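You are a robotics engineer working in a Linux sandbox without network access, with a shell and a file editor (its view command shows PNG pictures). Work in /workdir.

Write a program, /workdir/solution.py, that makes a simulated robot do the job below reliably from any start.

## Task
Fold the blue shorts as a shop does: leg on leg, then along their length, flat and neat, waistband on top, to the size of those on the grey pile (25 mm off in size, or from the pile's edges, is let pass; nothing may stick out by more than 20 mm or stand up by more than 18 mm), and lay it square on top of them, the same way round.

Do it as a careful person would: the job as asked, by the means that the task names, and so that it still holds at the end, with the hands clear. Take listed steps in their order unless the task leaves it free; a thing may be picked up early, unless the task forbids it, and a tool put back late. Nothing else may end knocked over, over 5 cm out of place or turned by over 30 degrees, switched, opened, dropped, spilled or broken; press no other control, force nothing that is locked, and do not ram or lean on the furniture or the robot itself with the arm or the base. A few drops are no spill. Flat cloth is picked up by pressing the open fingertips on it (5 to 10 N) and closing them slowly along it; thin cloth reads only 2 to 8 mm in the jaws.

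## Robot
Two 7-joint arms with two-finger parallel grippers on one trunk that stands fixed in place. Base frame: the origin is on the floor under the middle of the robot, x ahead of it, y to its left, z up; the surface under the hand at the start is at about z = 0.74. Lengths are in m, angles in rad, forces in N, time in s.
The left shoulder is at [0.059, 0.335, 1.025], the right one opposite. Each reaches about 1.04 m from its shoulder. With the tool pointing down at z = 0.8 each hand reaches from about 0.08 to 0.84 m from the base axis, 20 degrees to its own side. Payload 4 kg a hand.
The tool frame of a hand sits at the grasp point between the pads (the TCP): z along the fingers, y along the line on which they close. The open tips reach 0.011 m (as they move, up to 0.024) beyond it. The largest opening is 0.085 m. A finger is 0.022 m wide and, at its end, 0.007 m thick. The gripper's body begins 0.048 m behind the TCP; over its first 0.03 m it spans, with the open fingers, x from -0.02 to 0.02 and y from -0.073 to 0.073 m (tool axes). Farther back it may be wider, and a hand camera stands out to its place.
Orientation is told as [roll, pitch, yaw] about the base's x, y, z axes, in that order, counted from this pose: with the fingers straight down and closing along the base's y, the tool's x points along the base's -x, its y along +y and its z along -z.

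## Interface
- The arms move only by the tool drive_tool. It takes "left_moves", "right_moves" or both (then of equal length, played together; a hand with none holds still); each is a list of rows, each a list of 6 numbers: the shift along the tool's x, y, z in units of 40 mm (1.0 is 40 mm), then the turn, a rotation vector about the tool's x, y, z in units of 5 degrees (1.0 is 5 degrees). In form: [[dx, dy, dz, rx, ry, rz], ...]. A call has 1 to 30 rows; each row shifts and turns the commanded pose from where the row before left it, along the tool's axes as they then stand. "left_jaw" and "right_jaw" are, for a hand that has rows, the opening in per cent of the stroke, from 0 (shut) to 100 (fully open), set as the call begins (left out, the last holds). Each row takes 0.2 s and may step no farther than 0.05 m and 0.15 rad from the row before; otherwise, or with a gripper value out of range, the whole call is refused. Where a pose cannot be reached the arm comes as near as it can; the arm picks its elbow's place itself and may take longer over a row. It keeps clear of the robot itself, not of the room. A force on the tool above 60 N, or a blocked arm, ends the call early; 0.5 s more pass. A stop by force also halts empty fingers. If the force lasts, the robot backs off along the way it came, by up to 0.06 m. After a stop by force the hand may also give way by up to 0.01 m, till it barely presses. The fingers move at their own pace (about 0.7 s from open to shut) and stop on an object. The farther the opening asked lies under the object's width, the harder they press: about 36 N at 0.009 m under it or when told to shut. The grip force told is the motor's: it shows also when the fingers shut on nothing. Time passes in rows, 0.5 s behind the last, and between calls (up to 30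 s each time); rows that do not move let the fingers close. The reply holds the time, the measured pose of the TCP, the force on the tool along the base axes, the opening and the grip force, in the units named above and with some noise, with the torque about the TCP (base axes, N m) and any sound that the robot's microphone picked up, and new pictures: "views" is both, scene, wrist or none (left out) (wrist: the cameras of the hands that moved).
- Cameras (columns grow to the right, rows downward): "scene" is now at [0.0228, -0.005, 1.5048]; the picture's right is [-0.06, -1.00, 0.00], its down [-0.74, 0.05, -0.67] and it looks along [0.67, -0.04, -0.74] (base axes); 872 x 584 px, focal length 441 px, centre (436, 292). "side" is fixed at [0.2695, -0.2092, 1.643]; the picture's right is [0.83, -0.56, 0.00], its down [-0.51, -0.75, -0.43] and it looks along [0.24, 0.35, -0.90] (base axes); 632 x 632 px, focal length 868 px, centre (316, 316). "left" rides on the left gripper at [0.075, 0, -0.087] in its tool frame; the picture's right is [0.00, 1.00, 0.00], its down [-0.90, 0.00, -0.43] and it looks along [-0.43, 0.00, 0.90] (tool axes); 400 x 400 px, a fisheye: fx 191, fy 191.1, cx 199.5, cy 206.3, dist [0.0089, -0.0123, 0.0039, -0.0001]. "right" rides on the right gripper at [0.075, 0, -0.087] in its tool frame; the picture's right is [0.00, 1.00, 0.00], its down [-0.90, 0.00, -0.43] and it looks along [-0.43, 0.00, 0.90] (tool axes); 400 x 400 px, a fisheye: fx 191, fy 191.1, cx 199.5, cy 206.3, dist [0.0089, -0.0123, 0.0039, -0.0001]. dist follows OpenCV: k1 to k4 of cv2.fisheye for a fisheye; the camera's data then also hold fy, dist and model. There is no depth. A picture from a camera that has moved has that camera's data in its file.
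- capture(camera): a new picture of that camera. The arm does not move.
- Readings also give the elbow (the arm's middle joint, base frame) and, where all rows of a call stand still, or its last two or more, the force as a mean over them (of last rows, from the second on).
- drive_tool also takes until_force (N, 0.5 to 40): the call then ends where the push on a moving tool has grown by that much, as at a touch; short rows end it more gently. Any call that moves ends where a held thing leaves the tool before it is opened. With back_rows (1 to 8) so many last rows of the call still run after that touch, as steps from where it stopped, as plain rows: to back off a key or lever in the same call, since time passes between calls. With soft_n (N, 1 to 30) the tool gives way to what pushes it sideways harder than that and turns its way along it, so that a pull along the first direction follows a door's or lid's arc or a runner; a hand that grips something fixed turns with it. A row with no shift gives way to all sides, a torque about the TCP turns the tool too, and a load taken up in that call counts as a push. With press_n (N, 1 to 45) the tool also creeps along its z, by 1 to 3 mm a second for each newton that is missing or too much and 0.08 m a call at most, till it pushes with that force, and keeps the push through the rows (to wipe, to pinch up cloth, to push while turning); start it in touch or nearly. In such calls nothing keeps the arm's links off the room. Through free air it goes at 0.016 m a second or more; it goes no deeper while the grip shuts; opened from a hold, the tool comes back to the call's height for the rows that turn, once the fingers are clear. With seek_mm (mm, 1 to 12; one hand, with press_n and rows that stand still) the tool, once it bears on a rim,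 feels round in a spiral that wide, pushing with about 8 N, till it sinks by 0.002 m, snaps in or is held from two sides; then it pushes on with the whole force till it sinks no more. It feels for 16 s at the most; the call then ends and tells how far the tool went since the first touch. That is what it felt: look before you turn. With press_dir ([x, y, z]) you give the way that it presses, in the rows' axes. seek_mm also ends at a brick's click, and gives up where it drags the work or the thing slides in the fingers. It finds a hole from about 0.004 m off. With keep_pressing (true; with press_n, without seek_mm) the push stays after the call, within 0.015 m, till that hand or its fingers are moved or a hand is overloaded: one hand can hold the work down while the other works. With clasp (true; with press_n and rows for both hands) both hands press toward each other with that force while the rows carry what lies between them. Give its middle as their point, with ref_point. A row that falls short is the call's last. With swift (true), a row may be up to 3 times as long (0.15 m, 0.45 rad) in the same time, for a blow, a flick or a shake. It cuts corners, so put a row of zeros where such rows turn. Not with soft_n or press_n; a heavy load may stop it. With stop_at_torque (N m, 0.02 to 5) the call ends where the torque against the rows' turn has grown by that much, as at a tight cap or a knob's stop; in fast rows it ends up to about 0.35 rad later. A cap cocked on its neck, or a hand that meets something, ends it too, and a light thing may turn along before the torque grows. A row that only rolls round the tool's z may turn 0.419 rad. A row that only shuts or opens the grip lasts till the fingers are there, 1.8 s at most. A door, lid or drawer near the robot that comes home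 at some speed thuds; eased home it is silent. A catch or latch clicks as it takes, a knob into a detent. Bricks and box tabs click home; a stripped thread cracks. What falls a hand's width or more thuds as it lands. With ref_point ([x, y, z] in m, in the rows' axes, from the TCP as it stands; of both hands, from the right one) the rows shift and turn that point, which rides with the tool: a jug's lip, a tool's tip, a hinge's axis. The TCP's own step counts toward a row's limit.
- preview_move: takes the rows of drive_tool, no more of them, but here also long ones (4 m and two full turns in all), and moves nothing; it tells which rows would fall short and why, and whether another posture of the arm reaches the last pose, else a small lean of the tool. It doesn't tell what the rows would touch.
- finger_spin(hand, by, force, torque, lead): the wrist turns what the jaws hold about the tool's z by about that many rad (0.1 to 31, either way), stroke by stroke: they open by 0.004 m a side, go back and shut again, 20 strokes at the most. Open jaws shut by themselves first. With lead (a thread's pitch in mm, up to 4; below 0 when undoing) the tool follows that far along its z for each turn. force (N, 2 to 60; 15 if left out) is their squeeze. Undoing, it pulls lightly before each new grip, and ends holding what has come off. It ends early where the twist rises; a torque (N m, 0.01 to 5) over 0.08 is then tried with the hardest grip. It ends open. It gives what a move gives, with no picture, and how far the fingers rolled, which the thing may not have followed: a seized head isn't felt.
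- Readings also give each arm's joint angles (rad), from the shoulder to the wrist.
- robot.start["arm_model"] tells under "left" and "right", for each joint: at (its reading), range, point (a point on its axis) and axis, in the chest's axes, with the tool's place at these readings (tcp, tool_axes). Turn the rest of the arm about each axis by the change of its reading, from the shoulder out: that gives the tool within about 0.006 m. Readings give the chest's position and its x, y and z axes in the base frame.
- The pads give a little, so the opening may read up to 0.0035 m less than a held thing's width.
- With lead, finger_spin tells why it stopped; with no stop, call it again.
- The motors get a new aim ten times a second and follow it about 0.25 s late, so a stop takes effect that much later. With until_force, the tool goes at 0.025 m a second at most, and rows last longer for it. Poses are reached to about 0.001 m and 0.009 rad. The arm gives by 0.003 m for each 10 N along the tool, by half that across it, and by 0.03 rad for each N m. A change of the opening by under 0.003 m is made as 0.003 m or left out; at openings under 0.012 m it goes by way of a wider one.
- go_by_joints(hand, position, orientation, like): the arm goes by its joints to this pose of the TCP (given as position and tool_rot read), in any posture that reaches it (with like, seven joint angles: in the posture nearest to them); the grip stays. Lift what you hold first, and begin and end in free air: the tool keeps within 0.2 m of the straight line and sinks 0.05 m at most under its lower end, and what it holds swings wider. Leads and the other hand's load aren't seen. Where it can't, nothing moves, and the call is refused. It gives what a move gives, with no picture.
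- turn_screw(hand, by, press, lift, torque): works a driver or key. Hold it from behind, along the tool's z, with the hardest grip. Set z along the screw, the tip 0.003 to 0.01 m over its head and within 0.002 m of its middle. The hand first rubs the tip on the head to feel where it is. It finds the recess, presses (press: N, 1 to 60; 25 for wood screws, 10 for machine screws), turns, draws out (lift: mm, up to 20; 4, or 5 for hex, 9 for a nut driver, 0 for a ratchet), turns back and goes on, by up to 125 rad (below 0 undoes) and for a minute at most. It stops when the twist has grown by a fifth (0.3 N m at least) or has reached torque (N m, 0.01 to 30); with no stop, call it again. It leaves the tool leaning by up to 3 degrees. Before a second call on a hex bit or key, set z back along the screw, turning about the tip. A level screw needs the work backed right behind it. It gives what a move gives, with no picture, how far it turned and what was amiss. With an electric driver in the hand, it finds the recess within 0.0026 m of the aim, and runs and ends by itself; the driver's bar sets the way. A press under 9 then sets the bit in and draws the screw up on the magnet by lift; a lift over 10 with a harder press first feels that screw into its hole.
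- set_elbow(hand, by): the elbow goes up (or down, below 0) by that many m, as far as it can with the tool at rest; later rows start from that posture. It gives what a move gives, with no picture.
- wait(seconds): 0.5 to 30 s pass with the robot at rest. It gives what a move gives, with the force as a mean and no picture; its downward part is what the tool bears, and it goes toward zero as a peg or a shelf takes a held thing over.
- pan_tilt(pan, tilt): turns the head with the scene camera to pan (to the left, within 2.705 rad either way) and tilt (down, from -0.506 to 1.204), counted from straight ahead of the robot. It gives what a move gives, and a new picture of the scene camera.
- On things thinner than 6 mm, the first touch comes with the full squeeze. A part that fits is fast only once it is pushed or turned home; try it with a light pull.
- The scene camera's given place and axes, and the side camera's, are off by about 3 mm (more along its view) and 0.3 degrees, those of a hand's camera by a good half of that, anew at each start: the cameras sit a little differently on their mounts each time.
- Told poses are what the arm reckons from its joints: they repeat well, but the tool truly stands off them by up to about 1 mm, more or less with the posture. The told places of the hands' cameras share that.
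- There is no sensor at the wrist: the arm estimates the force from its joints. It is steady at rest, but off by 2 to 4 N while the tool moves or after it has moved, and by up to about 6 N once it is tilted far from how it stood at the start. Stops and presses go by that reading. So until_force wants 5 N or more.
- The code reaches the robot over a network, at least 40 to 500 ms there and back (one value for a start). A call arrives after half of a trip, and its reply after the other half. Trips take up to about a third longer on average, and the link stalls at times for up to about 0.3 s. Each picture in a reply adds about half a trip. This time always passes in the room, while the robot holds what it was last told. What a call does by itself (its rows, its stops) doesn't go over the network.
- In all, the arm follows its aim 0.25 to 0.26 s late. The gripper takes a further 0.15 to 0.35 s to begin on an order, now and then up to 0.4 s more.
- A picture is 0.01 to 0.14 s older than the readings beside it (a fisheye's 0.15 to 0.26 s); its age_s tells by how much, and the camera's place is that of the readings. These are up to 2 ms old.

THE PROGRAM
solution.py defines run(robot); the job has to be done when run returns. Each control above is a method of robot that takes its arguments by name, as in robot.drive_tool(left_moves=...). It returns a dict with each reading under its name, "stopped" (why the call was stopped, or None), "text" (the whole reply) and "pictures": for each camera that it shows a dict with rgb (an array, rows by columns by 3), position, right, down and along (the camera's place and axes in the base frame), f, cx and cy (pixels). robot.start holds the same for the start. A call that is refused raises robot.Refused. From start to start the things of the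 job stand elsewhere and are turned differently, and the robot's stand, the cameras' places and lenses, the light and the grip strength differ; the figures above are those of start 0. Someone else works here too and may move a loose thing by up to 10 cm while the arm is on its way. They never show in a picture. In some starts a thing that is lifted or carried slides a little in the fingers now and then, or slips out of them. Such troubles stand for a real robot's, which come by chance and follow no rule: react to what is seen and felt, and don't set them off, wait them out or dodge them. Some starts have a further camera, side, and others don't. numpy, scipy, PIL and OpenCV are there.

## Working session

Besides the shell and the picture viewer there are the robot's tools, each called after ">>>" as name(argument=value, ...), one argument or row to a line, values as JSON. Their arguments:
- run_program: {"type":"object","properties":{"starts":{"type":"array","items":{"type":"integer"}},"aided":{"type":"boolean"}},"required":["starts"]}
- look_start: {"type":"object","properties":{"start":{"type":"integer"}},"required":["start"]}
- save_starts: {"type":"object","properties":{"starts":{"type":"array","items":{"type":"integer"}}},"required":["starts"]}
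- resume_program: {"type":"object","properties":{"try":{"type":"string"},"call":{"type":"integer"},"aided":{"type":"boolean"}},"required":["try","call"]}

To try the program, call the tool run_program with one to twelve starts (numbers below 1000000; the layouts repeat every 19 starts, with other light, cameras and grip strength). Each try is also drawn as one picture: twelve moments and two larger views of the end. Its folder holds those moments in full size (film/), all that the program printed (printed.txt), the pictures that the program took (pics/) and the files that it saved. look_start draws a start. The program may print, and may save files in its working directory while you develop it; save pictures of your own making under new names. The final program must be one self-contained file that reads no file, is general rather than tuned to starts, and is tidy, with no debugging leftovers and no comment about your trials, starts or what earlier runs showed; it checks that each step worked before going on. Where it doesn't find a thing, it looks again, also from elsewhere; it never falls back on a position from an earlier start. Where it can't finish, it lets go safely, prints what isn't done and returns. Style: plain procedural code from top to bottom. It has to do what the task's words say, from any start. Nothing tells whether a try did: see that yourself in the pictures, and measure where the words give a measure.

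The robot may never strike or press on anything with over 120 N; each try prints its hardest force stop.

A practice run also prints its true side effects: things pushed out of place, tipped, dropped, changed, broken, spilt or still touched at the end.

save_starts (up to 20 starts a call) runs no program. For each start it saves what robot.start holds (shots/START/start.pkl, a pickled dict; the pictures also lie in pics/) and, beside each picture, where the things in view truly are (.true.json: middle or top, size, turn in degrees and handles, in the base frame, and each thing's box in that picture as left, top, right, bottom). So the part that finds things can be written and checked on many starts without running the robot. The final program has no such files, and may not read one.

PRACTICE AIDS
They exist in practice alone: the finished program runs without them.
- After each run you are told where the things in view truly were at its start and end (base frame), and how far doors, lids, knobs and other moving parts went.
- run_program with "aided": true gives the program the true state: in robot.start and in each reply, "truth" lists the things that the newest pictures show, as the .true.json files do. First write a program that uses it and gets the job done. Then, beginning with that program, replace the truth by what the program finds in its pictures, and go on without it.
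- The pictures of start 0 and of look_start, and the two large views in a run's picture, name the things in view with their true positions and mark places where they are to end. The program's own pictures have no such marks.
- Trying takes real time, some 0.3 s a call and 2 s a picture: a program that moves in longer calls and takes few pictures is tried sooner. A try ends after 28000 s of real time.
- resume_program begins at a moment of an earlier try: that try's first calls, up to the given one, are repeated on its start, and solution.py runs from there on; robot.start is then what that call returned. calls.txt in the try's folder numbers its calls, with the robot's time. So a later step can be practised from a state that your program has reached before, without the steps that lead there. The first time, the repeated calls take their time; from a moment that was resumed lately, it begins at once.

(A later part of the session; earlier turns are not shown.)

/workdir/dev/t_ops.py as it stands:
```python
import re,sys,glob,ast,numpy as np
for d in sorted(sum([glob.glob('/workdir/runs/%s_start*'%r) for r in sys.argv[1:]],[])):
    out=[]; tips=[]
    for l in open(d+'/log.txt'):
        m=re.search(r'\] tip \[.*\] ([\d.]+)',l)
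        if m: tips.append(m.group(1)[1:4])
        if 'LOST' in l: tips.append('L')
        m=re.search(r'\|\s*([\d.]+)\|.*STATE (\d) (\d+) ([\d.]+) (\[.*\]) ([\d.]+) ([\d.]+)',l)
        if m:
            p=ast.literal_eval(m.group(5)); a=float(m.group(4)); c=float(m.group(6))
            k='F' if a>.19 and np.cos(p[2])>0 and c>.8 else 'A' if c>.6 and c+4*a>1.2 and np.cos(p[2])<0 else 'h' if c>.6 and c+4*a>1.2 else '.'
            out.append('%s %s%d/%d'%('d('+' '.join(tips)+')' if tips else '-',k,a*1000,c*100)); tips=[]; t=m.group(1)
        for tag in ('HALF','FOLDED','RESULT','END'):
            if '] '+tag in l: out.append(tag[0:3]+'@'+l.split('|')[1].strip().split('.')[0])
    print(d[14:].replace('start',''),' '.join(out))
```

>>> run_program(
  starts=[219,238,204,191,194,195,197,201,202,205,206,208],
  aided=true,
)

```text
start 219: the program ran to its end; ended at 466 s after 192 calls; force stops 0; side effects: none; picture: runs/037_start219/film.png
truly, at the start (base frame, m): blue shorts middle [0.677, -0.214, 0.769], its own corners (two of the hem, then the upper outer ends) [[0.609, -0.148, 0.748], [0.591, -0.264, 0.741], [0.75, -0.239, 0.742], [0.655, -0.118, 0.745]], the middle of its top edge [0.76, -0.134, 0.742], 20% lying open; folded grey shorts middle [0.711, -0.601, 0.764], turned -96.0 degrees; folded grey shorts middle [0.703, -0.606, 0.748], turned -98.0 degrees
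truly, at the end (base frame, m): blue shorts middle [0.706, -0.598, 0.781], its own corners (two of the hem, then the upper outer ends) [[0.741, -0.763, 0.78], [0.76, -0.763, 0.78], [0.845, -0.668, 0.785], [0.81, -0.648, 0.796]], the middle of its top edge [0.855, -0.486, 0.793], 31% lying open; folded grey shorts middle [0.706, -0.604, 0.764], turned -95.0 degrees
The shorts lie folded on the pile.

start 238: the program ran to its end; ended at 480 s after 210 calls; force stops 0; side effects: none; picture: runs/037_start238/film.png
truly, at the start (base frame, m): blue shorts middle [0.677, -0.214, 0.769], its own corners (two of the hem, then the upper outer ends) [[0.609, -0.148, 0.748], [0.591, -0.264, 0.741], [0.75, -0.239, 0.742], [0.655, -0.118, 0.745]], the middle of its top edge [0.76, -0.134, 0.742], 20% lying open
truly, at the end (base frame, m): blue shorts middle [0.702, -0.583, 0.782], its own corners (two of the hem, then the upper outer ends) [[0.745, -0.757, 0.805], [0.747, -0.751, 0.776], [0.834, -0.631, 0.788], [0.858, -0.585, 0.77]], the middle of its top edge [0.824, -0.457, 0.797], 31% lying open
The shorts lie folded on the pile.

start 204: the program ran to its end; ended at 190 s after 77 calls; force stops 0; side effects: none; picture: runs/037_start204/film.png
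truly, at the start (base frame, m): blue shorts middle [0.608, -0.139, 0.769], its own corners (two of the hem, then the upper outer ends) [[0.55, -0.063, 0.748], [0.516, -0.176, 0.741], [0.676, -0.174, 0.742], [0.6, -0.04, 0.745]], the middle of its top edge [0.702, -0.071, 0.742], 20% lying open; folded grey shorts middle [0.689, -0.47, 0.764], turned -66.0 degrees; folded grey shorts middle [0.677, -0.468, 0.748], turned -68.0 degrees
truly, at the end (base frame, m): blue shorts middle [0.679, 0.055, 0.748], its own corners (two of the hem, then the upper outer ends) [[0.906, 0.046, 0.752], [0.921, -0.112, 0.752], [0.46, -0.039, 0.749], [0.593, 0.086, 0.787]], the middle of its top edge [0.441, 0.126, 0.747], 54% lying open
Not done, from the step 'fold_legs' on: the shorts do not lie flat.

start 191: the program ran to its end; ended at 288 s after 118 calls; force stops 0; side effects: none; picture: runs/037_start191/film.png
truly, at the start (base frame, m): blue shorts middle [0.49, -0.052, 0.769], its own corners (two of the hem, then the upper outer ends) [[0.419, 0.011, 0.748], [0.407, -0.106, 0.741], [0.564, -0.074, 0.742], [0.463, 0.043, 0.745]], the middle of its top edge [0.569, 0.032, 0.742], 20% lying open; folded grey shorts middle [0.601, -0.548, 0.764], turned -71.0 degrees; folded grey shorts middle [0.593, -0.55, 0.748], turned -73.0 degrees
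truly, at the end (base frame, m): blue shorts middle [0.593, -0.528, 0.781], its own corners (two of the hem, then the upper outer ends) [[0.708, -0.648, 0.772], [0.72, -0.665, 0.778], [0.752, -0.527, 0.777], [0.724, -0.525, 0.793]], the middle of its top edge [0.672, -0.357, 0.792], 31% lying open; folded grey shorts middle [0.601, -0.548, 0.764], turned -71.0 degrees; folded grey shorts middle [0.593, -0.55, 0.748], turned -73.0 degrees
The shorts lie folded on the pile.

start 194: the program ran to its end; ended at 290 s after 134 calls; force stops 0; side effects: none; picture: runs/037_start194/film.png
truly, at the start (base frame, m): blue shorts middle [0.48, -0.085, 0.769], its own corners (two of the hem, then the upper outer ends) [[0.454, 0.006, 0.748], [0.381, -0.085, 0.741], [0.53, -0.144, 0.742], [0.509, 0.009, 0.745]], the middle of its top edge [0.592, -0.058, 0.742], 20% lying open; folded grey shorts middle [0.409, -0.483, 0.764], turned -91.0 degrees; folded grey shorts middle [0.401, -0.494, 0.748], turned -94.0 degrees
truly, at the end (base frame, m): blue shorts middle [0.404, -0.464, 0.782], its own corners (two of the hem, then the upper outer ends) [[0.464, -0.65, 0.783], [0.452, -0.594, 0.773], [0.54, -0.49, 0.795], [0.553, -0.498, 0.78]], the middle of its top edge [0.541, -0.332, 0.794], 31% lying open; folded grey shorts middle [0.409, -0.483, 0.764], turned -91.0 degrees; folded grey shorts middle [0.401, -0.494, 0.748], turned -94.0 degrees
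The shorts lie folded on the pile.

start 195: the program ran to its end; ended at 351 s after 144 calls; force stops 0; side effects: none; picture: runs/037_start195/film.png
truly, at the start (base frame, m): blue shorts middle [0.638, -0.229, 0.769], its own corners (two of the hem, then the upper outer ends) [[0.554, -0.184, 0.748], [0.57, -0.3, 0.741], [0.715, -0.233, 0.742], [0.59, -0.142, 0.745]], the middle of its top edge [0.696, -0.129, 0.742], 20% lying open; folded grey shorts middle [0.597, -0.554, 0.764], turned -82.0 degrees; folded grey shorts middle [0.593, -0.562, 0.748], turned -84.0 degrees
truly, at the end (base frame, m): blue shorts middle [0.588, -0.53, 0.782], its own corners (two of the hem, then the upper outer ends) [[0.682, -0.658, 0.774], [0.691, -0.686, 0.774], [0.73, -0.538, 0.786], [0.712, -0.542, 0.789]], the middle of its top edge [0.702, -0.381, 0.792], 31% lying open; folded grey shorts middle [0.597, -0.554, 0.764], turned -82.0 degrees; folded grey shorts middle [0.593, -0.562, 0.748], turned -84.0 degrees
The shorts lie folded on the pile.

start 197: the program ran to its end; ended at 359 s after 145 calls; force stops 0; side effects: none; picture: runs/037_start197/film.png
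truly, at the start (base frame, m): blue shorts middle [0.508, -0.066, 0.769], its own corners (two of the hem, then the upper outer ends) [[0.438, -0.002, 0.748], [0.424, -0.119, 0.741], [0.581, -0.089, 0.742], [0.483, 0.029, 0.745]], the middle of its top edge [0.589, 0.017, 0.742], 20% lying open; folded grey shorts middle [0.455, -0.498, 0.764], turned -98.0 degrees; folded grey shorts middle [0.448, -0.501, 0.748], turned -101.0 degrees
truly, at the end (base frame, m): blue shorts middle [0.451, -0.478, 0.781], its own corners (two of the hem, then the upper outer ends) [[0.49, -0.638, 0.786], [0.507, -0.63, 0.773], [0.582, -0.519, 0.793], [0.594, -0.543, 0.778]], the middle of its top edge [0.599, -0.382, 0.788], 31% lying open; folded grey shorts middle [0.455, -0.498, 0.764], turned -98.0 degrees; folded grey shorts middle [0.448, -0.501, 0.748], turned -101.0 degrees
The shorts lie folded on the pile.

start 201: the program ran to its end; ended at 343 s after 151 calls; force stops 0; side effects: none; picture: runs/037_start201/film.png
truly, at the start (base frame, m): blue shorts middle [0.554, -0.176, 0.769], its own corners (two of the hem, then the upper outer ends) [[0.484, -0.112, 0.748], [0.47, -0.229, 0.741], [0.628, -0.199, 0.742], [0.529, -0.081, 0.745]], the middle of its top edge [0.634, -0.093, 0.742], 20% lying open; folded grey shorts middle [0.648, -0.611, 0.764], turned -98.0 degrees; folded grey shorts middle [0.642, -0.614, 0.748], turned -101.0 degrees
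truly, at the end (base frame, m): blue shorts middle [0.634, -0.593, 0.782], its own corners (two of the hem, then the upper outer ends) [[0.682, -0.776, 0.769], [0.662, -0.749, 0.786], [0.778, -0.663, 0.778], [0.745, -0.645, 0.795]], the middle of its top edge [0.787, -0.487, 0.793], 30% lying open; folded grey shorts middle [0.644, -0.604, 0.764], turned -98.0 degrees; folded grey shorts middle [0.64, -0.604, 0.748], turned -100.0 degrees
The shorts lie folded on the pile.

start 202: the program ran to its end; ended at 248 s after 96 calls; force stops 0; side effects: none; picture: runs/037_start202/film.png
truly, at the start (base frame, m): blue shorts middle [0.649, -0.239, 0.769], its own corners (two of the hem, then the upper outer ends) [[0.574, -0.181, 0.748], [0.569, -0.298, 0.741], [0.724, -0.257, 0.742], [0.617, -0.146, 0.745]], the middle of its top edge [0.723, -0.151, 0.742], 20% lying open; folded grey shorts middle [0.638, -0.619, 0.764], turned -107.0 degrees; folded grey shorts middle [0.637, -0.618, 0.748], turned -110.0 degrees
truly, at the end (base frame, m): blue shorts middle [0.806, -0.095, 0.753], its own corners (two of the hem, then the upper outer ends) [[0.873, -0.214, 0.741], [0.864, -0.198, 0.751], [0.953, -0.175, 0.748], [0.91, -0.179, 0.772]], the middle of its top edge [0.944, -0.015, 0.771], 28% lying open; folded grey shorts middle [0.638, -0.619, 0.764], turned -107.0 degrees; folded grey shorts middle [0.637, -0.618, 0.748], turned -110.0 degrees
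Not done, from the step 'lay_on_pile' on: the shorts are not folded neatly.

start 205: the program ran to its end; ended at 328 s after 153 calls; force stops 0; side effects: none; picture: runs/037_start205/film.png
truly, at the start (base frame, m): blue shorts middle [0.52, -0.005, 0.769], its own corners (two of the hem, then the upper outer ends) [[0.476, 0.079, 0.748], [0.423, -0.026, 0.741], [0.581, -0.052, 0.742], [0.529, 0.093, 0.745]], the middle of its top edge [0.624, 0.045, 0.742], 20% lying open; folded grey shorts middle [0.646, -0.5, 0.764], turned -66.0 degrees; folded grey shorts middle [0.635, -0.498, 0.748], turned -68.0 degrees
truly, at the end (base frame, m): blue shorts middle [0.633, -0.476, 0.781], its own corners (two of the hem, then the upper outer ends) [[0.767, -0.611, 0.79], [0.774, -0.528, 0.774], [0.766, -0.454, 0.791], [0.78, -0.473, 0.781]], the middle of its top edge [0.711, -0.323, 0.787], 32% lying open; folded grey shorts middle [0.646, -0.5, 0.764], turned -66.0 degrees; folded grey shorts middle [0.635, -0.498, 0.748], turned -68.0 degrees
The shorts lie folded on the pile.

start 206: the program ran to its end; ended at 355 s after 142 calls; force stops 0; side effects: none; picture: runs/037_start206/film.png
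truly, at the start (base frame, m): blue shorts middle [0.608, -0.16, 0.769], its own corners (two of the hem, then the upper outer ends) [[0.578, -0.069, 0.748], [0.509, -0.164, 0.741], [0.661, -0.216, 0.742], [0.633, -0.064, 0.745]], the middle of its top edge [0.719, -0.127, 0.742], 20% lying open; folded grey shorts middle [0.646, -0.542, 0.764], turned -101.0 degrees; folded grey shorts middle [0.641, -0.544, 0.748], turned -104.0 degrees
truly, at the end (base frame, m): blue shorts middle [0.633, -0.511, 0.782], its own corners (two of the hem, then the upper outer ends) [[0.644, -0.694, 0.8], [0.645, -0.696, 0.775], [0.753, -0.561, 0.793], [0.776, -0.576, 0.787]], the middle of its top edge [0.777, -0.407, 0.794], 30% lying open; folded grey shorts middle [0.639, -0.534, 0.764], turned -101.0 degrees; folded grey shorts middle [0.635, -0.532, 0.748], turned -101.0 degrees
The shorts lie folded on the pile.

start 208: the program ran to its end; ended at 476 s after 207 calls; force stops 0; side effects: none; picture: runs/037_start208/film.png
truly, at the start (base frame, m): blue shorts middle [0.556, -0.093, 0.769], its own corners (two of the hem, then the upper outer ends) [[0.476, -0.041, 0.748], [0.482, -0.159, 0.741], [0.633, -0.103, 0.742], [0.515, -0.003, 0.745]], the middle of its top edge [0.622, 0.003, 0.742], 20% lying open; folded grey shorts middle [0.618, -0.442, 0.764], turned -90.0 degrees
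truly, at the end (base frame, m): blue shorts middle [0.613, -0.417, 0.781], its own corners (two of the hem, then the upper outer ends) [[0.687, -0.562, 0.773], [0.689, -0.595, 0.78], [0.76, -0.471, 0.786], [0.724, -0.448, 0.793]], the middle of its top edge [0.744, -0.28, 0.79], 31% lying open; folded grey shorts middle [0.618, -0.442, 0.764], turned -90.0 degrees; folded grey shorts middle [0.61, -0.455, 0.748], turned -93.0 degrees
The shorts lie folded on the pile.
```

```bash
cd /workdir; grep -hE '\] (HALF|width|drawn|FOLDED|RESULT|LOST|PAT|AFTER|BACK|MISS)' runs/037_*/log.txt | head -150; python3 dev/t_ops.py 037
```

```text
[67|156.6|1243] HALF [0.41, 0.079, 0.039] 0.977 0.115 [[-0.009, -0.307], [0.472, 0.002]]
[67|156.6|1243] width 0.3 -0.034
[74|171.5|1356] drawn 0.0 0.039 0.872
[80|189.1|1512] FOLDED [0.824, -0.058, -0.003] 0.869 0.071 [0.272, 0.308]
[96|228.0|1838] RESULT [0.007, 0.002] 0.01 0.956 0.072 [[0.01, 0.006], [0.001, -0.002]]
[99|232.4|1846] PAT none 0.806
[102|241.6|1906] PAT end 0.803
[105|251.5|1958] PAT band 0.803
[108|260.1|1993] PAT hem 0.803
[111|270.5|2052] PAT spine 0.802
[114|280.3|2097] PAT deep 0.799
[117|286.0|2105] AFTER 0.799 0.955 [[0.009, 0.004], [0.001, -0.001]]
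[82|174.4|1366] HALF [0.409, 0.071, 0.021] 0.973 0.115 [[-0.01, -0.304], [0.472, 0.002]]
[82|174.4|1366] width 0.308 -0.007
[89|186.0|1456] drawn 0.0 0.028 0.881
[95|202.0|1598] FOLDED [0.838, -0.063, -0.077] 0.844 0.072 [0.276, 0.314]
[111|236.9|1883] RESULT [0.004, -0.003] 0.026 0.935 0.071 [[0.01, 0.004], [-0.003, -0.002]]
[114|239.7|1889] PAT none 0.811
[117|249.3|1956] PAT spine 0.811
[120|257.5|1990] PAT hem 0.811
[123|267.3|2044] PAT band 0.808
[126|274.6|2082] PAT end 0.802
[129|281.4|2130] PAT deep 0.802
[133|288.5|2139] AFTER 0.802 0.941 [[0.009, 0.004], [-0.002, -0.002]]
[93|224.0|1752] HALF [0.406, 0.054, 0.044] 0.853 0.119 [[-0.011, -0.3], [0.468, 0.002]]
[93|224.0|1752] width 0.307 0.009
[100|237.7|1858] drawn 0.0 0.069 0.873
[106|254.6|2020] FOLDED [0.832, -0.067, 0.057] 0.745 0.067 [0.272, 0.301]
[122|294.8|2325] RESULT [0.007, 0.001] 0.031 0.902 0.071 [[0.008, 0.012], [0.003, -0.001]]
[125|299.4|2331] PAT none 0.808
[128|307.7|2374] PAT end 0.808
[131|316.5|2416] PAT band 0.808
[134|323.6|2435] PAT hem 0.808
[137|334.8|2479] PAT spine 0.805
[140|343.3|2512] PAT deep 0.805
[143|349.2|2520] AFTER 0.805 0.878 [[0.008, 0.012], [0.002, -0.003]]
[93|227.8|1604] HALF [0.413, 0.067, 0.038] 0.951 0.117 [[-0.008, -0.301], [0.471, 0.005]]
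[93|227.8|1604] width 0.297 -0.029
[100|241.2|1689] drawn 0.0 0.05 0.888
[106|259.5|1827] FOLDED [0.835, -0.058, 0.035] 0.87 0.07 [0.275, 0.302]
[122|300.1|2155] RESULT [0.002, -0.004] 0.05 0.941 0.071 [[0.002, 0.009], [-0.005, -0.008]]
[125|303.9|2162] PAT none 0.806
[128|312.4|2197] PAT end 0.806
[131|321.3|2233] PAT band 0.806
[134|330.2|2254] PAT hem 0.806
[137|340.1|2308] PAT spine 0.803
[140|350.0|2344] PAT deep 0.803
[144|356.6|2352] AFTER 0.803 0.936 [[0.002, 0.009], [-0.005, -0.009]]
[89|198.8|1652] HALF [0.434, 0.084, -0.054] 0.972 0.113 [[-0.01, -0.296], [0.476, 0.005]]
[89|198.8|1652] width 0.293 -0.029
[96|210.5|1738] drawn 0.0 -0.042 0.891
[102|226.3|1858] FOLDED [0.841, -0.081, -0.088] 0.82 0.069 [0.272, 0.3]
[122|273.4|2228] RESULT [0.004, -0.004] 0.015 0.932 0.07 [[0.007, 0.009], [-0.004, -0.009]]
[125|276.7|2234] PAT none 0.808
[128|284.8|2267] PAT end 0.806
[131|293.1|2304] PAT band 0.806
[134|301.2|2330] PAT hem 0.806
[137|311.1|2390] PAT spine 0.805
[140|318.8|2424] PAT deep 0.8
[143|323.6|2430] AFTER 0.8 0.906 [[0.007, 0.009], [-0.006, -0.01]]
[150|340.4|2464] BACK [-0.006, -0.003] -0.027 0.905 0.069
[76|191.3|1435] HALF [0.421, 0.067, -0.025] 0.955 0.11 [[-0.007, -0.297], [0.466, 0.014]]
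[76|191.3|1435] width 0.257 -0.161
[83|204.9|1531] drawn 0.0 -0.145 0.916
[91|240.6|1673] FOLDED [0.826, -0.107, -0.181] 0.693 0.066 [0.28, 0.262]
[91|240.6|1673] LOST lay_on_pile Spoiled('the shorts are not folded neatly')
[65|165.1|1279] LOST fold_legs Lost('stopped in row 18 (left hand): the held thing left the tool; the commanded pose is now the measured one')
[73|183.3|1378] LOST fold_legs Spoiled('the shorts do not lie flat')
[64|135.3|1112] MISS
[74|152.3|1247] HALF [0.413, 0.067, -0.034] 0.855 0.119 [[-0.003, -0.299], [0.466, 0.008]]
[74|152.3|1247] width 0.309 0.005
[81|165.0|1341] drawn 0.0 -0.017 0.884
[87|181.5|1486] FOLDED [0.837, -0.084, -0.036] 0.855 0.072 [0.272, 0.315]
[95|195.6|1589] LOST lay_on_pile Lost('the fingers did not catch all layers')
[101|210.6|1685] FOLDED [0.843, -0.079, 0.042] 0.775 0.068 [0.263, 0.316]
[109|224.9|1791] LOST lay_on_pile Lost('the fingers did not catch all layers')
[115|235.8|1849] FOLDED [0.856, -0.076, 0.053] 0.763 0.069 [0.265, 0.318]
[131|272.6|2148] RESULT [0.005, -0.001] 0.005 0.842 0.072 [[0.012, 0.005], [-0.01, 0.007]]
[134|276.5|2155] PAT none 0.805
[137|285.7|2203] PAT end 0.804
[140|293.8|2257] PAT band 0.803
[143|301.2|2281] PAT hem 0.803
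[146|312.3|2327] PAT spine 0.799
[149|321.3|2366] PAT deep 0.799
[152|325.3|2373] AFTER 0.799 0.841 [[0.013, 0.005], [-0.007, 0.008]]
[21| 53.1| 460] LOST stopped in row 7 (left hand): the held thing left the tool; the commanded pose is now the measured one
[77|172.8|1263] HALF [0.395, 0.074, -0.036] 0.971 0.108 [[-0.005, -0.292], [0.467, -0.0]]
[77|172.8|1263] width 0.29 -0.01
[84|184.4|1354] drawn 0.0 -0.005 0.871
[91|216.9|1518] FOLDED [0.827, -0.085, -0.062] 0.778 0.069 [0.278, 0.314]
[113|282.8|1859] RESULT [-0.001, 0.001] -0.027 0.867 0.069 [[0.003, 0.0], [-0.006, -0.002]]
[116|287.1|1865] PAT none 0.809
[119|298.4|1937] PAT spine 0.809
[122|305.2|1968] PAT hem 0.806
[125|315.3|2023] PAT band 0.806
[128|323.5|2057] PAT end 0.806
[131|331.5|2097] PAT deep 0.806
[134|336.8|2104] AFTER 0.806 0.856 [[0.004, 0.003], [-0.007, -0.002]]
[141|353.1|2137] BACK [-0.006, 0.006] -0.037 0.869 0.069
[62|145.6|1131] MISS
[72|163.9|1280] HALF [0.392, 0.083, -0.048] 0.983 0.111 [[-0.006, -0.301], [0.465, 0.007]]
[72|163.9|1280] width 0.274 -0.109
[72|163.9|1280] LOST fold_length Spoiled('the upper leg does not cover the lower one evenly')
[150|327.3|2389] HALF [0.388, 0.062, -0.0] 0.909 0.118 [[-0.006, -0.304], [0.464, 0.002]]
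[150|327.3|2389] width 0.311 0.007
[157|340.8|2457] drawn 0.0 0.014 0.865
[163|356.6|2569] FOLDED [0.82, -0.081, -0.006] 0.845 0.074 [0.28, 0.317]
[183|419.1|2847] RESULT [0.004, 0.002] 0.029 0.95 0.073 [[0.006, 0.006], [-0.003, 0.0]]
[186|423.1|2855] PAT none 0.803
[189|433.7|2914] PAT spine 0.803
[192|442.2|2945] PAT hem 0.803
[195|452.2|2984] PAT band 0.802
[198|461.1|3024] PAT end 0.799
[201|468.2|3065] PAT deep 0.798
[204|473.6|3072] AFTER 0.798 0.944 [[0.005, 0.004], [-0.005, -0.002]]
[129|309.5|2303] HALF [0.508, 0.11, 0.021] 0.95 0.116 [[-0.018, -0.298], [0.467, 0.009]]
[129|309.5|2303] width 0.288 -0.059
[136|321.6|2374] drawn 0.035 0.004 0.965
[142|339.4|2465] FOLDED [0.898, -0.032, 0.023] 0.872 0.069 [0.274, 0.305]
[163|393.0|2732] RESULT [0.012, -0.008] 0.002 0.932 0.071 [[0.012, 0.003], [0.008, -0.014]]
[166|397.1|2738] PAT none 0.807
[169|405.3|2769] PAT end 0.803
[172|414.4|2819] PAT band 0.803
[175|421.2|2846] PAT hem 0.801
[178|430.9|2906] PAT spine 0.8
[181|439.0|2949] PAT deep 0.8
[184|444.8|2958] AFTER 0.8 0.937 [[0.012, 0.004], [0.007, -0.013]]
[191|463.7|3017] BACK [0.004, -0.018] -0.044 0.926 0.071
[21| 52.7| 495] LOST stopped in row 19 (left hand): the held thing left the tool; the commanded pose is now the measured one
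[147|326.3|2249] HALF [0.51, 0.123, 0.06] 0.968 0.116 [[-0.011, -0.294], [0.472, 0.009]]
[147|326.3|2249] width 0.292 -0.041
[154|338.0|2309] drawn 0.078 0.06 1.008
[160|355.5|2427] FOLDED [0.891, -0.002, 0.07] 0.764 0.07 [0.28, 0.319]
[181|408.9|2688] RESULT [0.001, -0.006] -0.002 0.832 0.073 [[0.006, -0.001], [0.006, 0.009]]
[184|412.5|2695] PAT none 0.816
[187|423.5|2747] PAT spine 0.816
[190|430.9|2773] PAT hem 0.805
[193|440.2|2828] PAT band 0.805
[196|449.6|2875] PAT end 0.805
[199|456.4|2931] PAT deep 0.805
[202|460.8|2938] AFTER 0.805 0.838 [[0.006, -0.0], [0.006, 0.01]]
[209|477.9|3005] BACK [0.0, -0.009] 0.0 0.829 0.073
037_191 - .49/40 d(.27 .48 .56) A170/99 - F226/99 HAL@156 FOL@189 RES@228
037_194 - .48/41 d(.30 .31 .46) .139/63 - A169/93 - F221/100 HAL@174 FOL@202 RES@236
037_195 - .52/40 d(.33 .43 .53) A137/71 - F223/97 - A167/99 - F226/99 HAL@224 FOL@254 RES@294
037_197 - .50/40 d(.28 .51) .125/55 - A182/99 - F228/99 - A176/98 - F229/99 HAL@227 FOL@259 RES@300
037_201 - .50/40 d(.30 .34 .44 .50) .144/52 - A170/98 - F227/98 HAL@198 FOL@226 RES@273
037_202 - .52/40 d(.36 .52) .84/63 d(.59) A170/99 - F228/99 HAL@191 FOL@240 END@247
037_204 - .50/40 d(.35 .57) .139/50 - A167/98 - F224/98 END@189
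037_205 - .47/32 d(.34 .56) .136/48 - A159/99 - F221/99 HAL@152 FOL@181 FOL@210 FOL@235 RES@272
037_206 - .48/41 d(.27 L) .49/37 d(.48 .57) A184/99 - F217/99 HAL@172 FOL@216 RES@282
037_208 - .50/40 d(.29 .47 .61) A179/99 - F224/98 HAL@163 d(L) .111/51 d(.50 .42 .46) .159/50 - A155/99 - F226/99 HAL@327 FOL@356 RES@419
037_219 - .52/40 d(.32 .47 .55) A134/74 - A137/76 d(.60) A183/99 - h205/73 - A169/94 - F226/98 HAL@309 FOL@339 RES@393
037_238 - .52/40 d(.35 L) .51/40 d(.57) A185/93 - F210/92 - A164/98 - F215/98 - A159/99 - F218/99 - A163/99 - F218/99 HAL@326 FOL@355 RES@408
```

```bash
cd /workdir/dev; cat p1.py
```

```text
import cv2
import numpy as np
from scipy.ndimage import map_coordinates
from scipy.optimize import minimize
from scipy.spatial.transform import Rotation as Rot

HANDS = ('left', 'right')
SIDE = {'left': 1., 'right': -1.}
SHOULDER = {'left': np.array([0.059, 0.335, 1.025]), 'right': np.array([0.059, -0.335, 1.025])}
HEAD = np.array([0.02, 0., 1.5])
DOWN = np.diag([1., -1., -1.])
TABLE_Z = 0.74
PILE_Z = TABLE_Z + 0.032
HANG = 0.27     # the height over the pile at which the folded shorts are carried
FOLD_TILT = {'left': 0.6, 'right': -0.15}
LAST_RESTART = 1000     # after this time the work is not begun afresh
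TIME_LIMIT = 1400

# Outlines run clockwise. The shorts' frame: origin in the middle of the waistband, legs along +x.
MIRROR = np.array([1, -1])
SEAM = np.array([(0, .178), (.04, .18), (.10, .212), (.18, .245), (.27, .272), (.455, .305)])
INSEAM = np.array([(.455, .045), (.31, .027), (.282, .016), (.27, 0)])
HIPS = np.vstack([SEAM[4::-1] * MIRROR, SEAM[:5]])
HALF = np.vstack([[(0, 0)], INSEAM[::-1] * MIRROR, SEAM[::-1] * MIRROR, [(0, 0)]])
# Folded shorts about their middle: waistband at +x, the fold across the legs at -x, the seat at +y.
FOLDED = np.array([(.136, .155), (.131, -.045), (.086, -.047), (.064, -.06), (.062, -.136), (.046, -.153),
                   (-.10, -.139), (-.136, -.123), (-.135, .156), (.136, .155)])
SIZE = np.array([0.278, 0.315])

# Pictures are mapped onto this grid, a view from straight above.
CELL = 0.002
GX, GY = np.meshgrid(np.arange(1.3, 0.0, -CELL), np.arange(1.0, -1.1, -CELL), indexing='ij')
GRID = np.stack([GX, GY], -1)

STATE = {}      # the newest readings
AIM = {}        # each hand's commanded pose: x, y, z, lean toward x, lean toward y, yaw
HELD = set()    # the hands that hold cloth
ROOM = {}       # the table's and the pile's places
COUNT = {'draws': 0, 'lays': 0}


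class Lost(Exception):
    """A step did not work."""


class Spoiled(Lost):
    """The shorts do not lie as the step needs them."""


class Hopeless(Lost):
    """Trying again would not help."""


# ---------------------------------------------------------------- plane geometry

def unit(v):
    v = np.asarray(v, float)
    return v / (np.linalg.norm(v, axis=-1, keepdims=True) + 1e-12)


def heading(a):
    return np.stack([np.cos(a), np.sin(a)], -1)


def angle(v):
    return np.arctan2(v[..., 1], v[..., 0])


def wrap(a):
    return (a + np.pi) % (2 * np.pi) - np.pi


def turned(P, a):
    return np.asarray(P) @ np.array([heading(a), heading(a + np.pi / 2)])


def placed(P, pose):
    return turned(P, pose[2]) + pose[:2]


def local(P, pose):
    return turned(np.asarray(P) - pose[:2], -pose[2])


def on_arc(a, b, s):
    """The pose a share s of the way from a to b, turning evenly."""
    turn = wrap(b[2] - a[2])
    chord = turned(b[:2] - a[:2], (s - 1) * turn / 2) * s * np.sinc(s * turn / (2 * np.pi)) / np.sinc(turn / (2 * np.pi))
    return a + [*chord, s * turn]


def on_table(u, v):
    """The point u away from the robot and v to its left, along the table's edges."""
    return turned([u, v], ROOM['turn'])


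def extreme(P, direction):
    s = P @ heading(direction)
    return P[s > s.max() - 0.004].mean(0)


def outward(P, p):
    """The direction in which the tip p of the point set P points."""
    return angle(p - P[np.linalg.norm(P - p, axis=1) < 0.05].mean(0))


def filled(P, p):
    """How much of a small circle round p the point set P fills: a quarter at a square corner."""
    return (np.linalg.norm(P - p, axis=1) < 0.045).sum() * CELL ** 2 / (np.pi * 0.045 ** 2)


def bounds(P):
    return np.percentile(P, [0.1, 99.9], axis=0)


def inside(outline, p):
    """How far p lies inside the outline; below zero outside."""
    return cv2.pointPolygonTest(outline.astype(np.float32), (float(p[0]), float(p[1])), True)


def floor(p):
    """The height of what bears the cloth at p."""
    return PILE_Z if inside(FOLDED, local(p[:2], ROOM['pile'])) > -0.025 else TABLE_Z


# ---------------------------------------------------------------- seeing

def project(c, P):
    d = np.asarray(P, float) - c['position']
    x, y, z = d @ c['right'], d @ c['down'], d @ c['along']
    if c.get('model') == 'fisheye':
        r = np.hypot(x, y) + 1e-12
        t, k = np.arctan2(r, z), c['dist']
        s = t * (1 + k[0] * t ** 2 + k[1] * t ** 4 + k[2] * t ** 6 + k[3] * t ** 8) / r
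        return np.stack([c['cx'] + c['f'] * x * s, c['cy'] + c['fy'] * y * s], -1)
    z = np.maximum(z, 1e-6)
    return np.stack([c['cx'] + c['f'] * x / z, c['cy'] + c['f'] * y / z], -1)


def from_above(c, z, image=None, border=0):
    px = project(c, np.dstack([GRID, np.full_like(GX, z)])).astype(np.float32)
    return cv2.remap(c['rgb'] if image is None else image, px[..., 0], px[..., 1], cv2.INTER_LINEAR, borderValue=border)


def sample(image, P):
    return map_coordinates(image, [(GX[0, 0] - P[..., 0]) / CELL, (GY[0, 0] - P[..., 1]) / CELL], order=1, mode='nearest')


def area(mask):
    return mask.sum() * CELL ** 2


def blue(c, z):
    """Where the view from above is blue, once the brightest parts of the picture are taken for white."""
    pixels = c['rgb'].reshape(-1, 3)
    white = np.median(pixels[pixels[:, 1] >= np.percentile(pixels[:, 1], 85)], axis=0) + 1
    r, g, b = cv2.split(cv2.GaussianBlur(from_above(c, z), (0, 0), 0.8) * (white.mean() / white))
    return ((b - r) / (b + r + 12) > 0.165) & ((b - g) / (b + g + 12) > 0.06)


def shorts_mask(c, z=TABLE_Z + 0.006):
    """Where the shorts lie: the largest blue patch, and those that a finger in the view may have cut off from it."""
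    m = cv2.morphologyEx(blue(c, z).astype(np.uint8), cv2.MORPH_OPEN, np.ones((3, 3), np.uint8))
    n, labels = cv2.connectedComponents(cv2.dilate(m, np.ones((31, 31), np.uint8)))
    return (m > 0) & (labels == np.argmax(np.bincount(labels[m > 0], minlength=n)))


def edge_points(outline):
    """Points along an outline, and their outward normals."""
    P, N = [], []
    for a, b in zip(outline[:-1], outline[1:]):
        n = max(1, round(np.linalg.norm(b - a) / 0.01))
        P += [a + (b - a) * (i + 0.5) / n for i in range(n)]
        N += [turned(unit(b - a), np.pi / 2)] * n
    return np.array(P), np.array(N)


def fit(image, outline, around, span, reach=0.015):
    """The pose at which the image is brightest inside the outline and darkest outside, and that contrast."""
    P, N = edge_points(outline)
    mid = P.mean(0)
    image = image.astype(np.float32)
    coarse = cv2.GaussianBlur(image, (0, 0), 3)[::4, ::4]
    best = (-np.inf,)
    for a in around + np.radians(np.arange(-span, span + 1, 5)):
        kernel = np.zeros((121, 121), np.float32)
        for sign in (1, -1):
            i, j = np.round(60 - turned(P - mid - sign * reach * N, a) / (4 * CELL)).astype(int).T
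            np.add.at(kernel, (i, j), sign / len(P))
        match = cv2.filter2D(coarse, -1, kernel, borderType=cv2.BORDER_REPLICATE)
        i, j = np.unravel_index(match.argmax(), match.shape)
        best = max(best, (match[i, j], *GRID[4 * i, 4 * j], a))
    soft = cv2.GaussianBlur(image, (0, 0), 2)

    def contrast(x, d):
        return sample(soft, placed(P - mid - d * N, x)) - sample(soft, placed(P - mid + d * N, x))

    simplex = best[1:] + np.vstack([np.zeros(3), np.diag([.008, .008, .04])])
    x = minimize(lambda x: -np.mean([contrast(x, k * reach) for k in (.25, .6, 1)]), simplex[0], method='Nelder-Mead',
                 options={'initial_simplex': simplex, 'xatol': 3e-4}).x
    return np.array([*placed(-mid, x), x[2]]), contrast(x, max(reach, 0.008))


def find_table(c, heap):
    """The table's turn, and where its near and its left edge lie."""
    grey = np.log(cv2.GaussianBlur(c['rgb'].astype(np.float32).mean(2), (0, 0), 1.2) + 8)
    edges = np.hypot(cv2.Sobel(grey, cv2.CV_32F, 1, 0), cv2.Sobel(grey, cv2.CV_32F, 0, 1)) / 8
    edges, grey = from_above(c, TABLE_Z, edges, 1.), from_above(c, TABLE_Z, grey)
    ring = abs(np.linalg.norm(GRID - heap, axis=2) - 0.2) < 0.04
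    plain = (edges < 0.018) & (grey > np.percentile(grey[ring], 70) - 0.55)
    n, labels = cv2.connectedComponents(cv2.morphologyEx(plain.astype(np.uint8), cv2.MORPH_OPEN, np.ones((7, 7), np.uint8)), connectivity=4)
    top = labels == 1 + np.argmax(np.bincount(labels[ring], minlength=n)[1:])
    soft = cv2.GaussianBlur(top.astype(np.float32), (0, 0), 3)
    rim = top & ~cv2.erode(top.astype(np.uint8), np.ones((3, 3), np.uint8)).astype(bool)
    P, N = GRID[rim], -unit(np.dstack([cv2.Sobel(soft, cv2.CV_32F, 0, 1), cv2.Sobel(soft, cv2.CV_32F, 1, 0)])[rim])

    def line(inward, least):
        n = heading(inward)
        votes, at = np.histogram((P - heap)[N @ n > 0.9] @ n, np.arange(-1.2, -least, 0.004))
        votes = np.convolve(votes, [1, 2, 1], 'same')
        return votes.max(), at[votes.argmax()] + 0.002 + heap @ n

    turn = max(np.radians(np.arange(-70, 70, 0.5)), key=lambda a: line(a, 0.1)[0])
    return {'turn': turn, 'near': line(turn, 0.1)[1], 'left': -line(turn - np.pi / 2, 0.25)[1]}


def find_pile(c):
    """The pose of the grey pile in this picture, and how clearly it shows."""
    rgb = from_above(c, PILE_Z - 0.01)
    grey = np.log(rgb.astype(np.float32).mean(2) + 8)
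    U = turned(GRID, -ROOM['turn'])
    seen = (abs(U[..., 0] - ROOM['near'] - 0.37) < 0.36) & (abs(U[..., 1] - ROOM['left'] + 0.75) < 0.73) & (rgb.max(2) > 0) & ~blue(c, PILE_Z - 0.01)
    if not seen.any():
        return None, 0.
    dark = np.median(grey[seen]) - grey
    pose, contrast = fit(np.where(seen & (dark < 1.3), np.clip(dark, -0.3, 0.8), 0), FOLDED, ROOM['turn'], 50, 0.006)
    say('pile', pose, np.percentile(contrast, 30), STATE.get('P'))
    return pose, np.percentile(contrast, 30)
```

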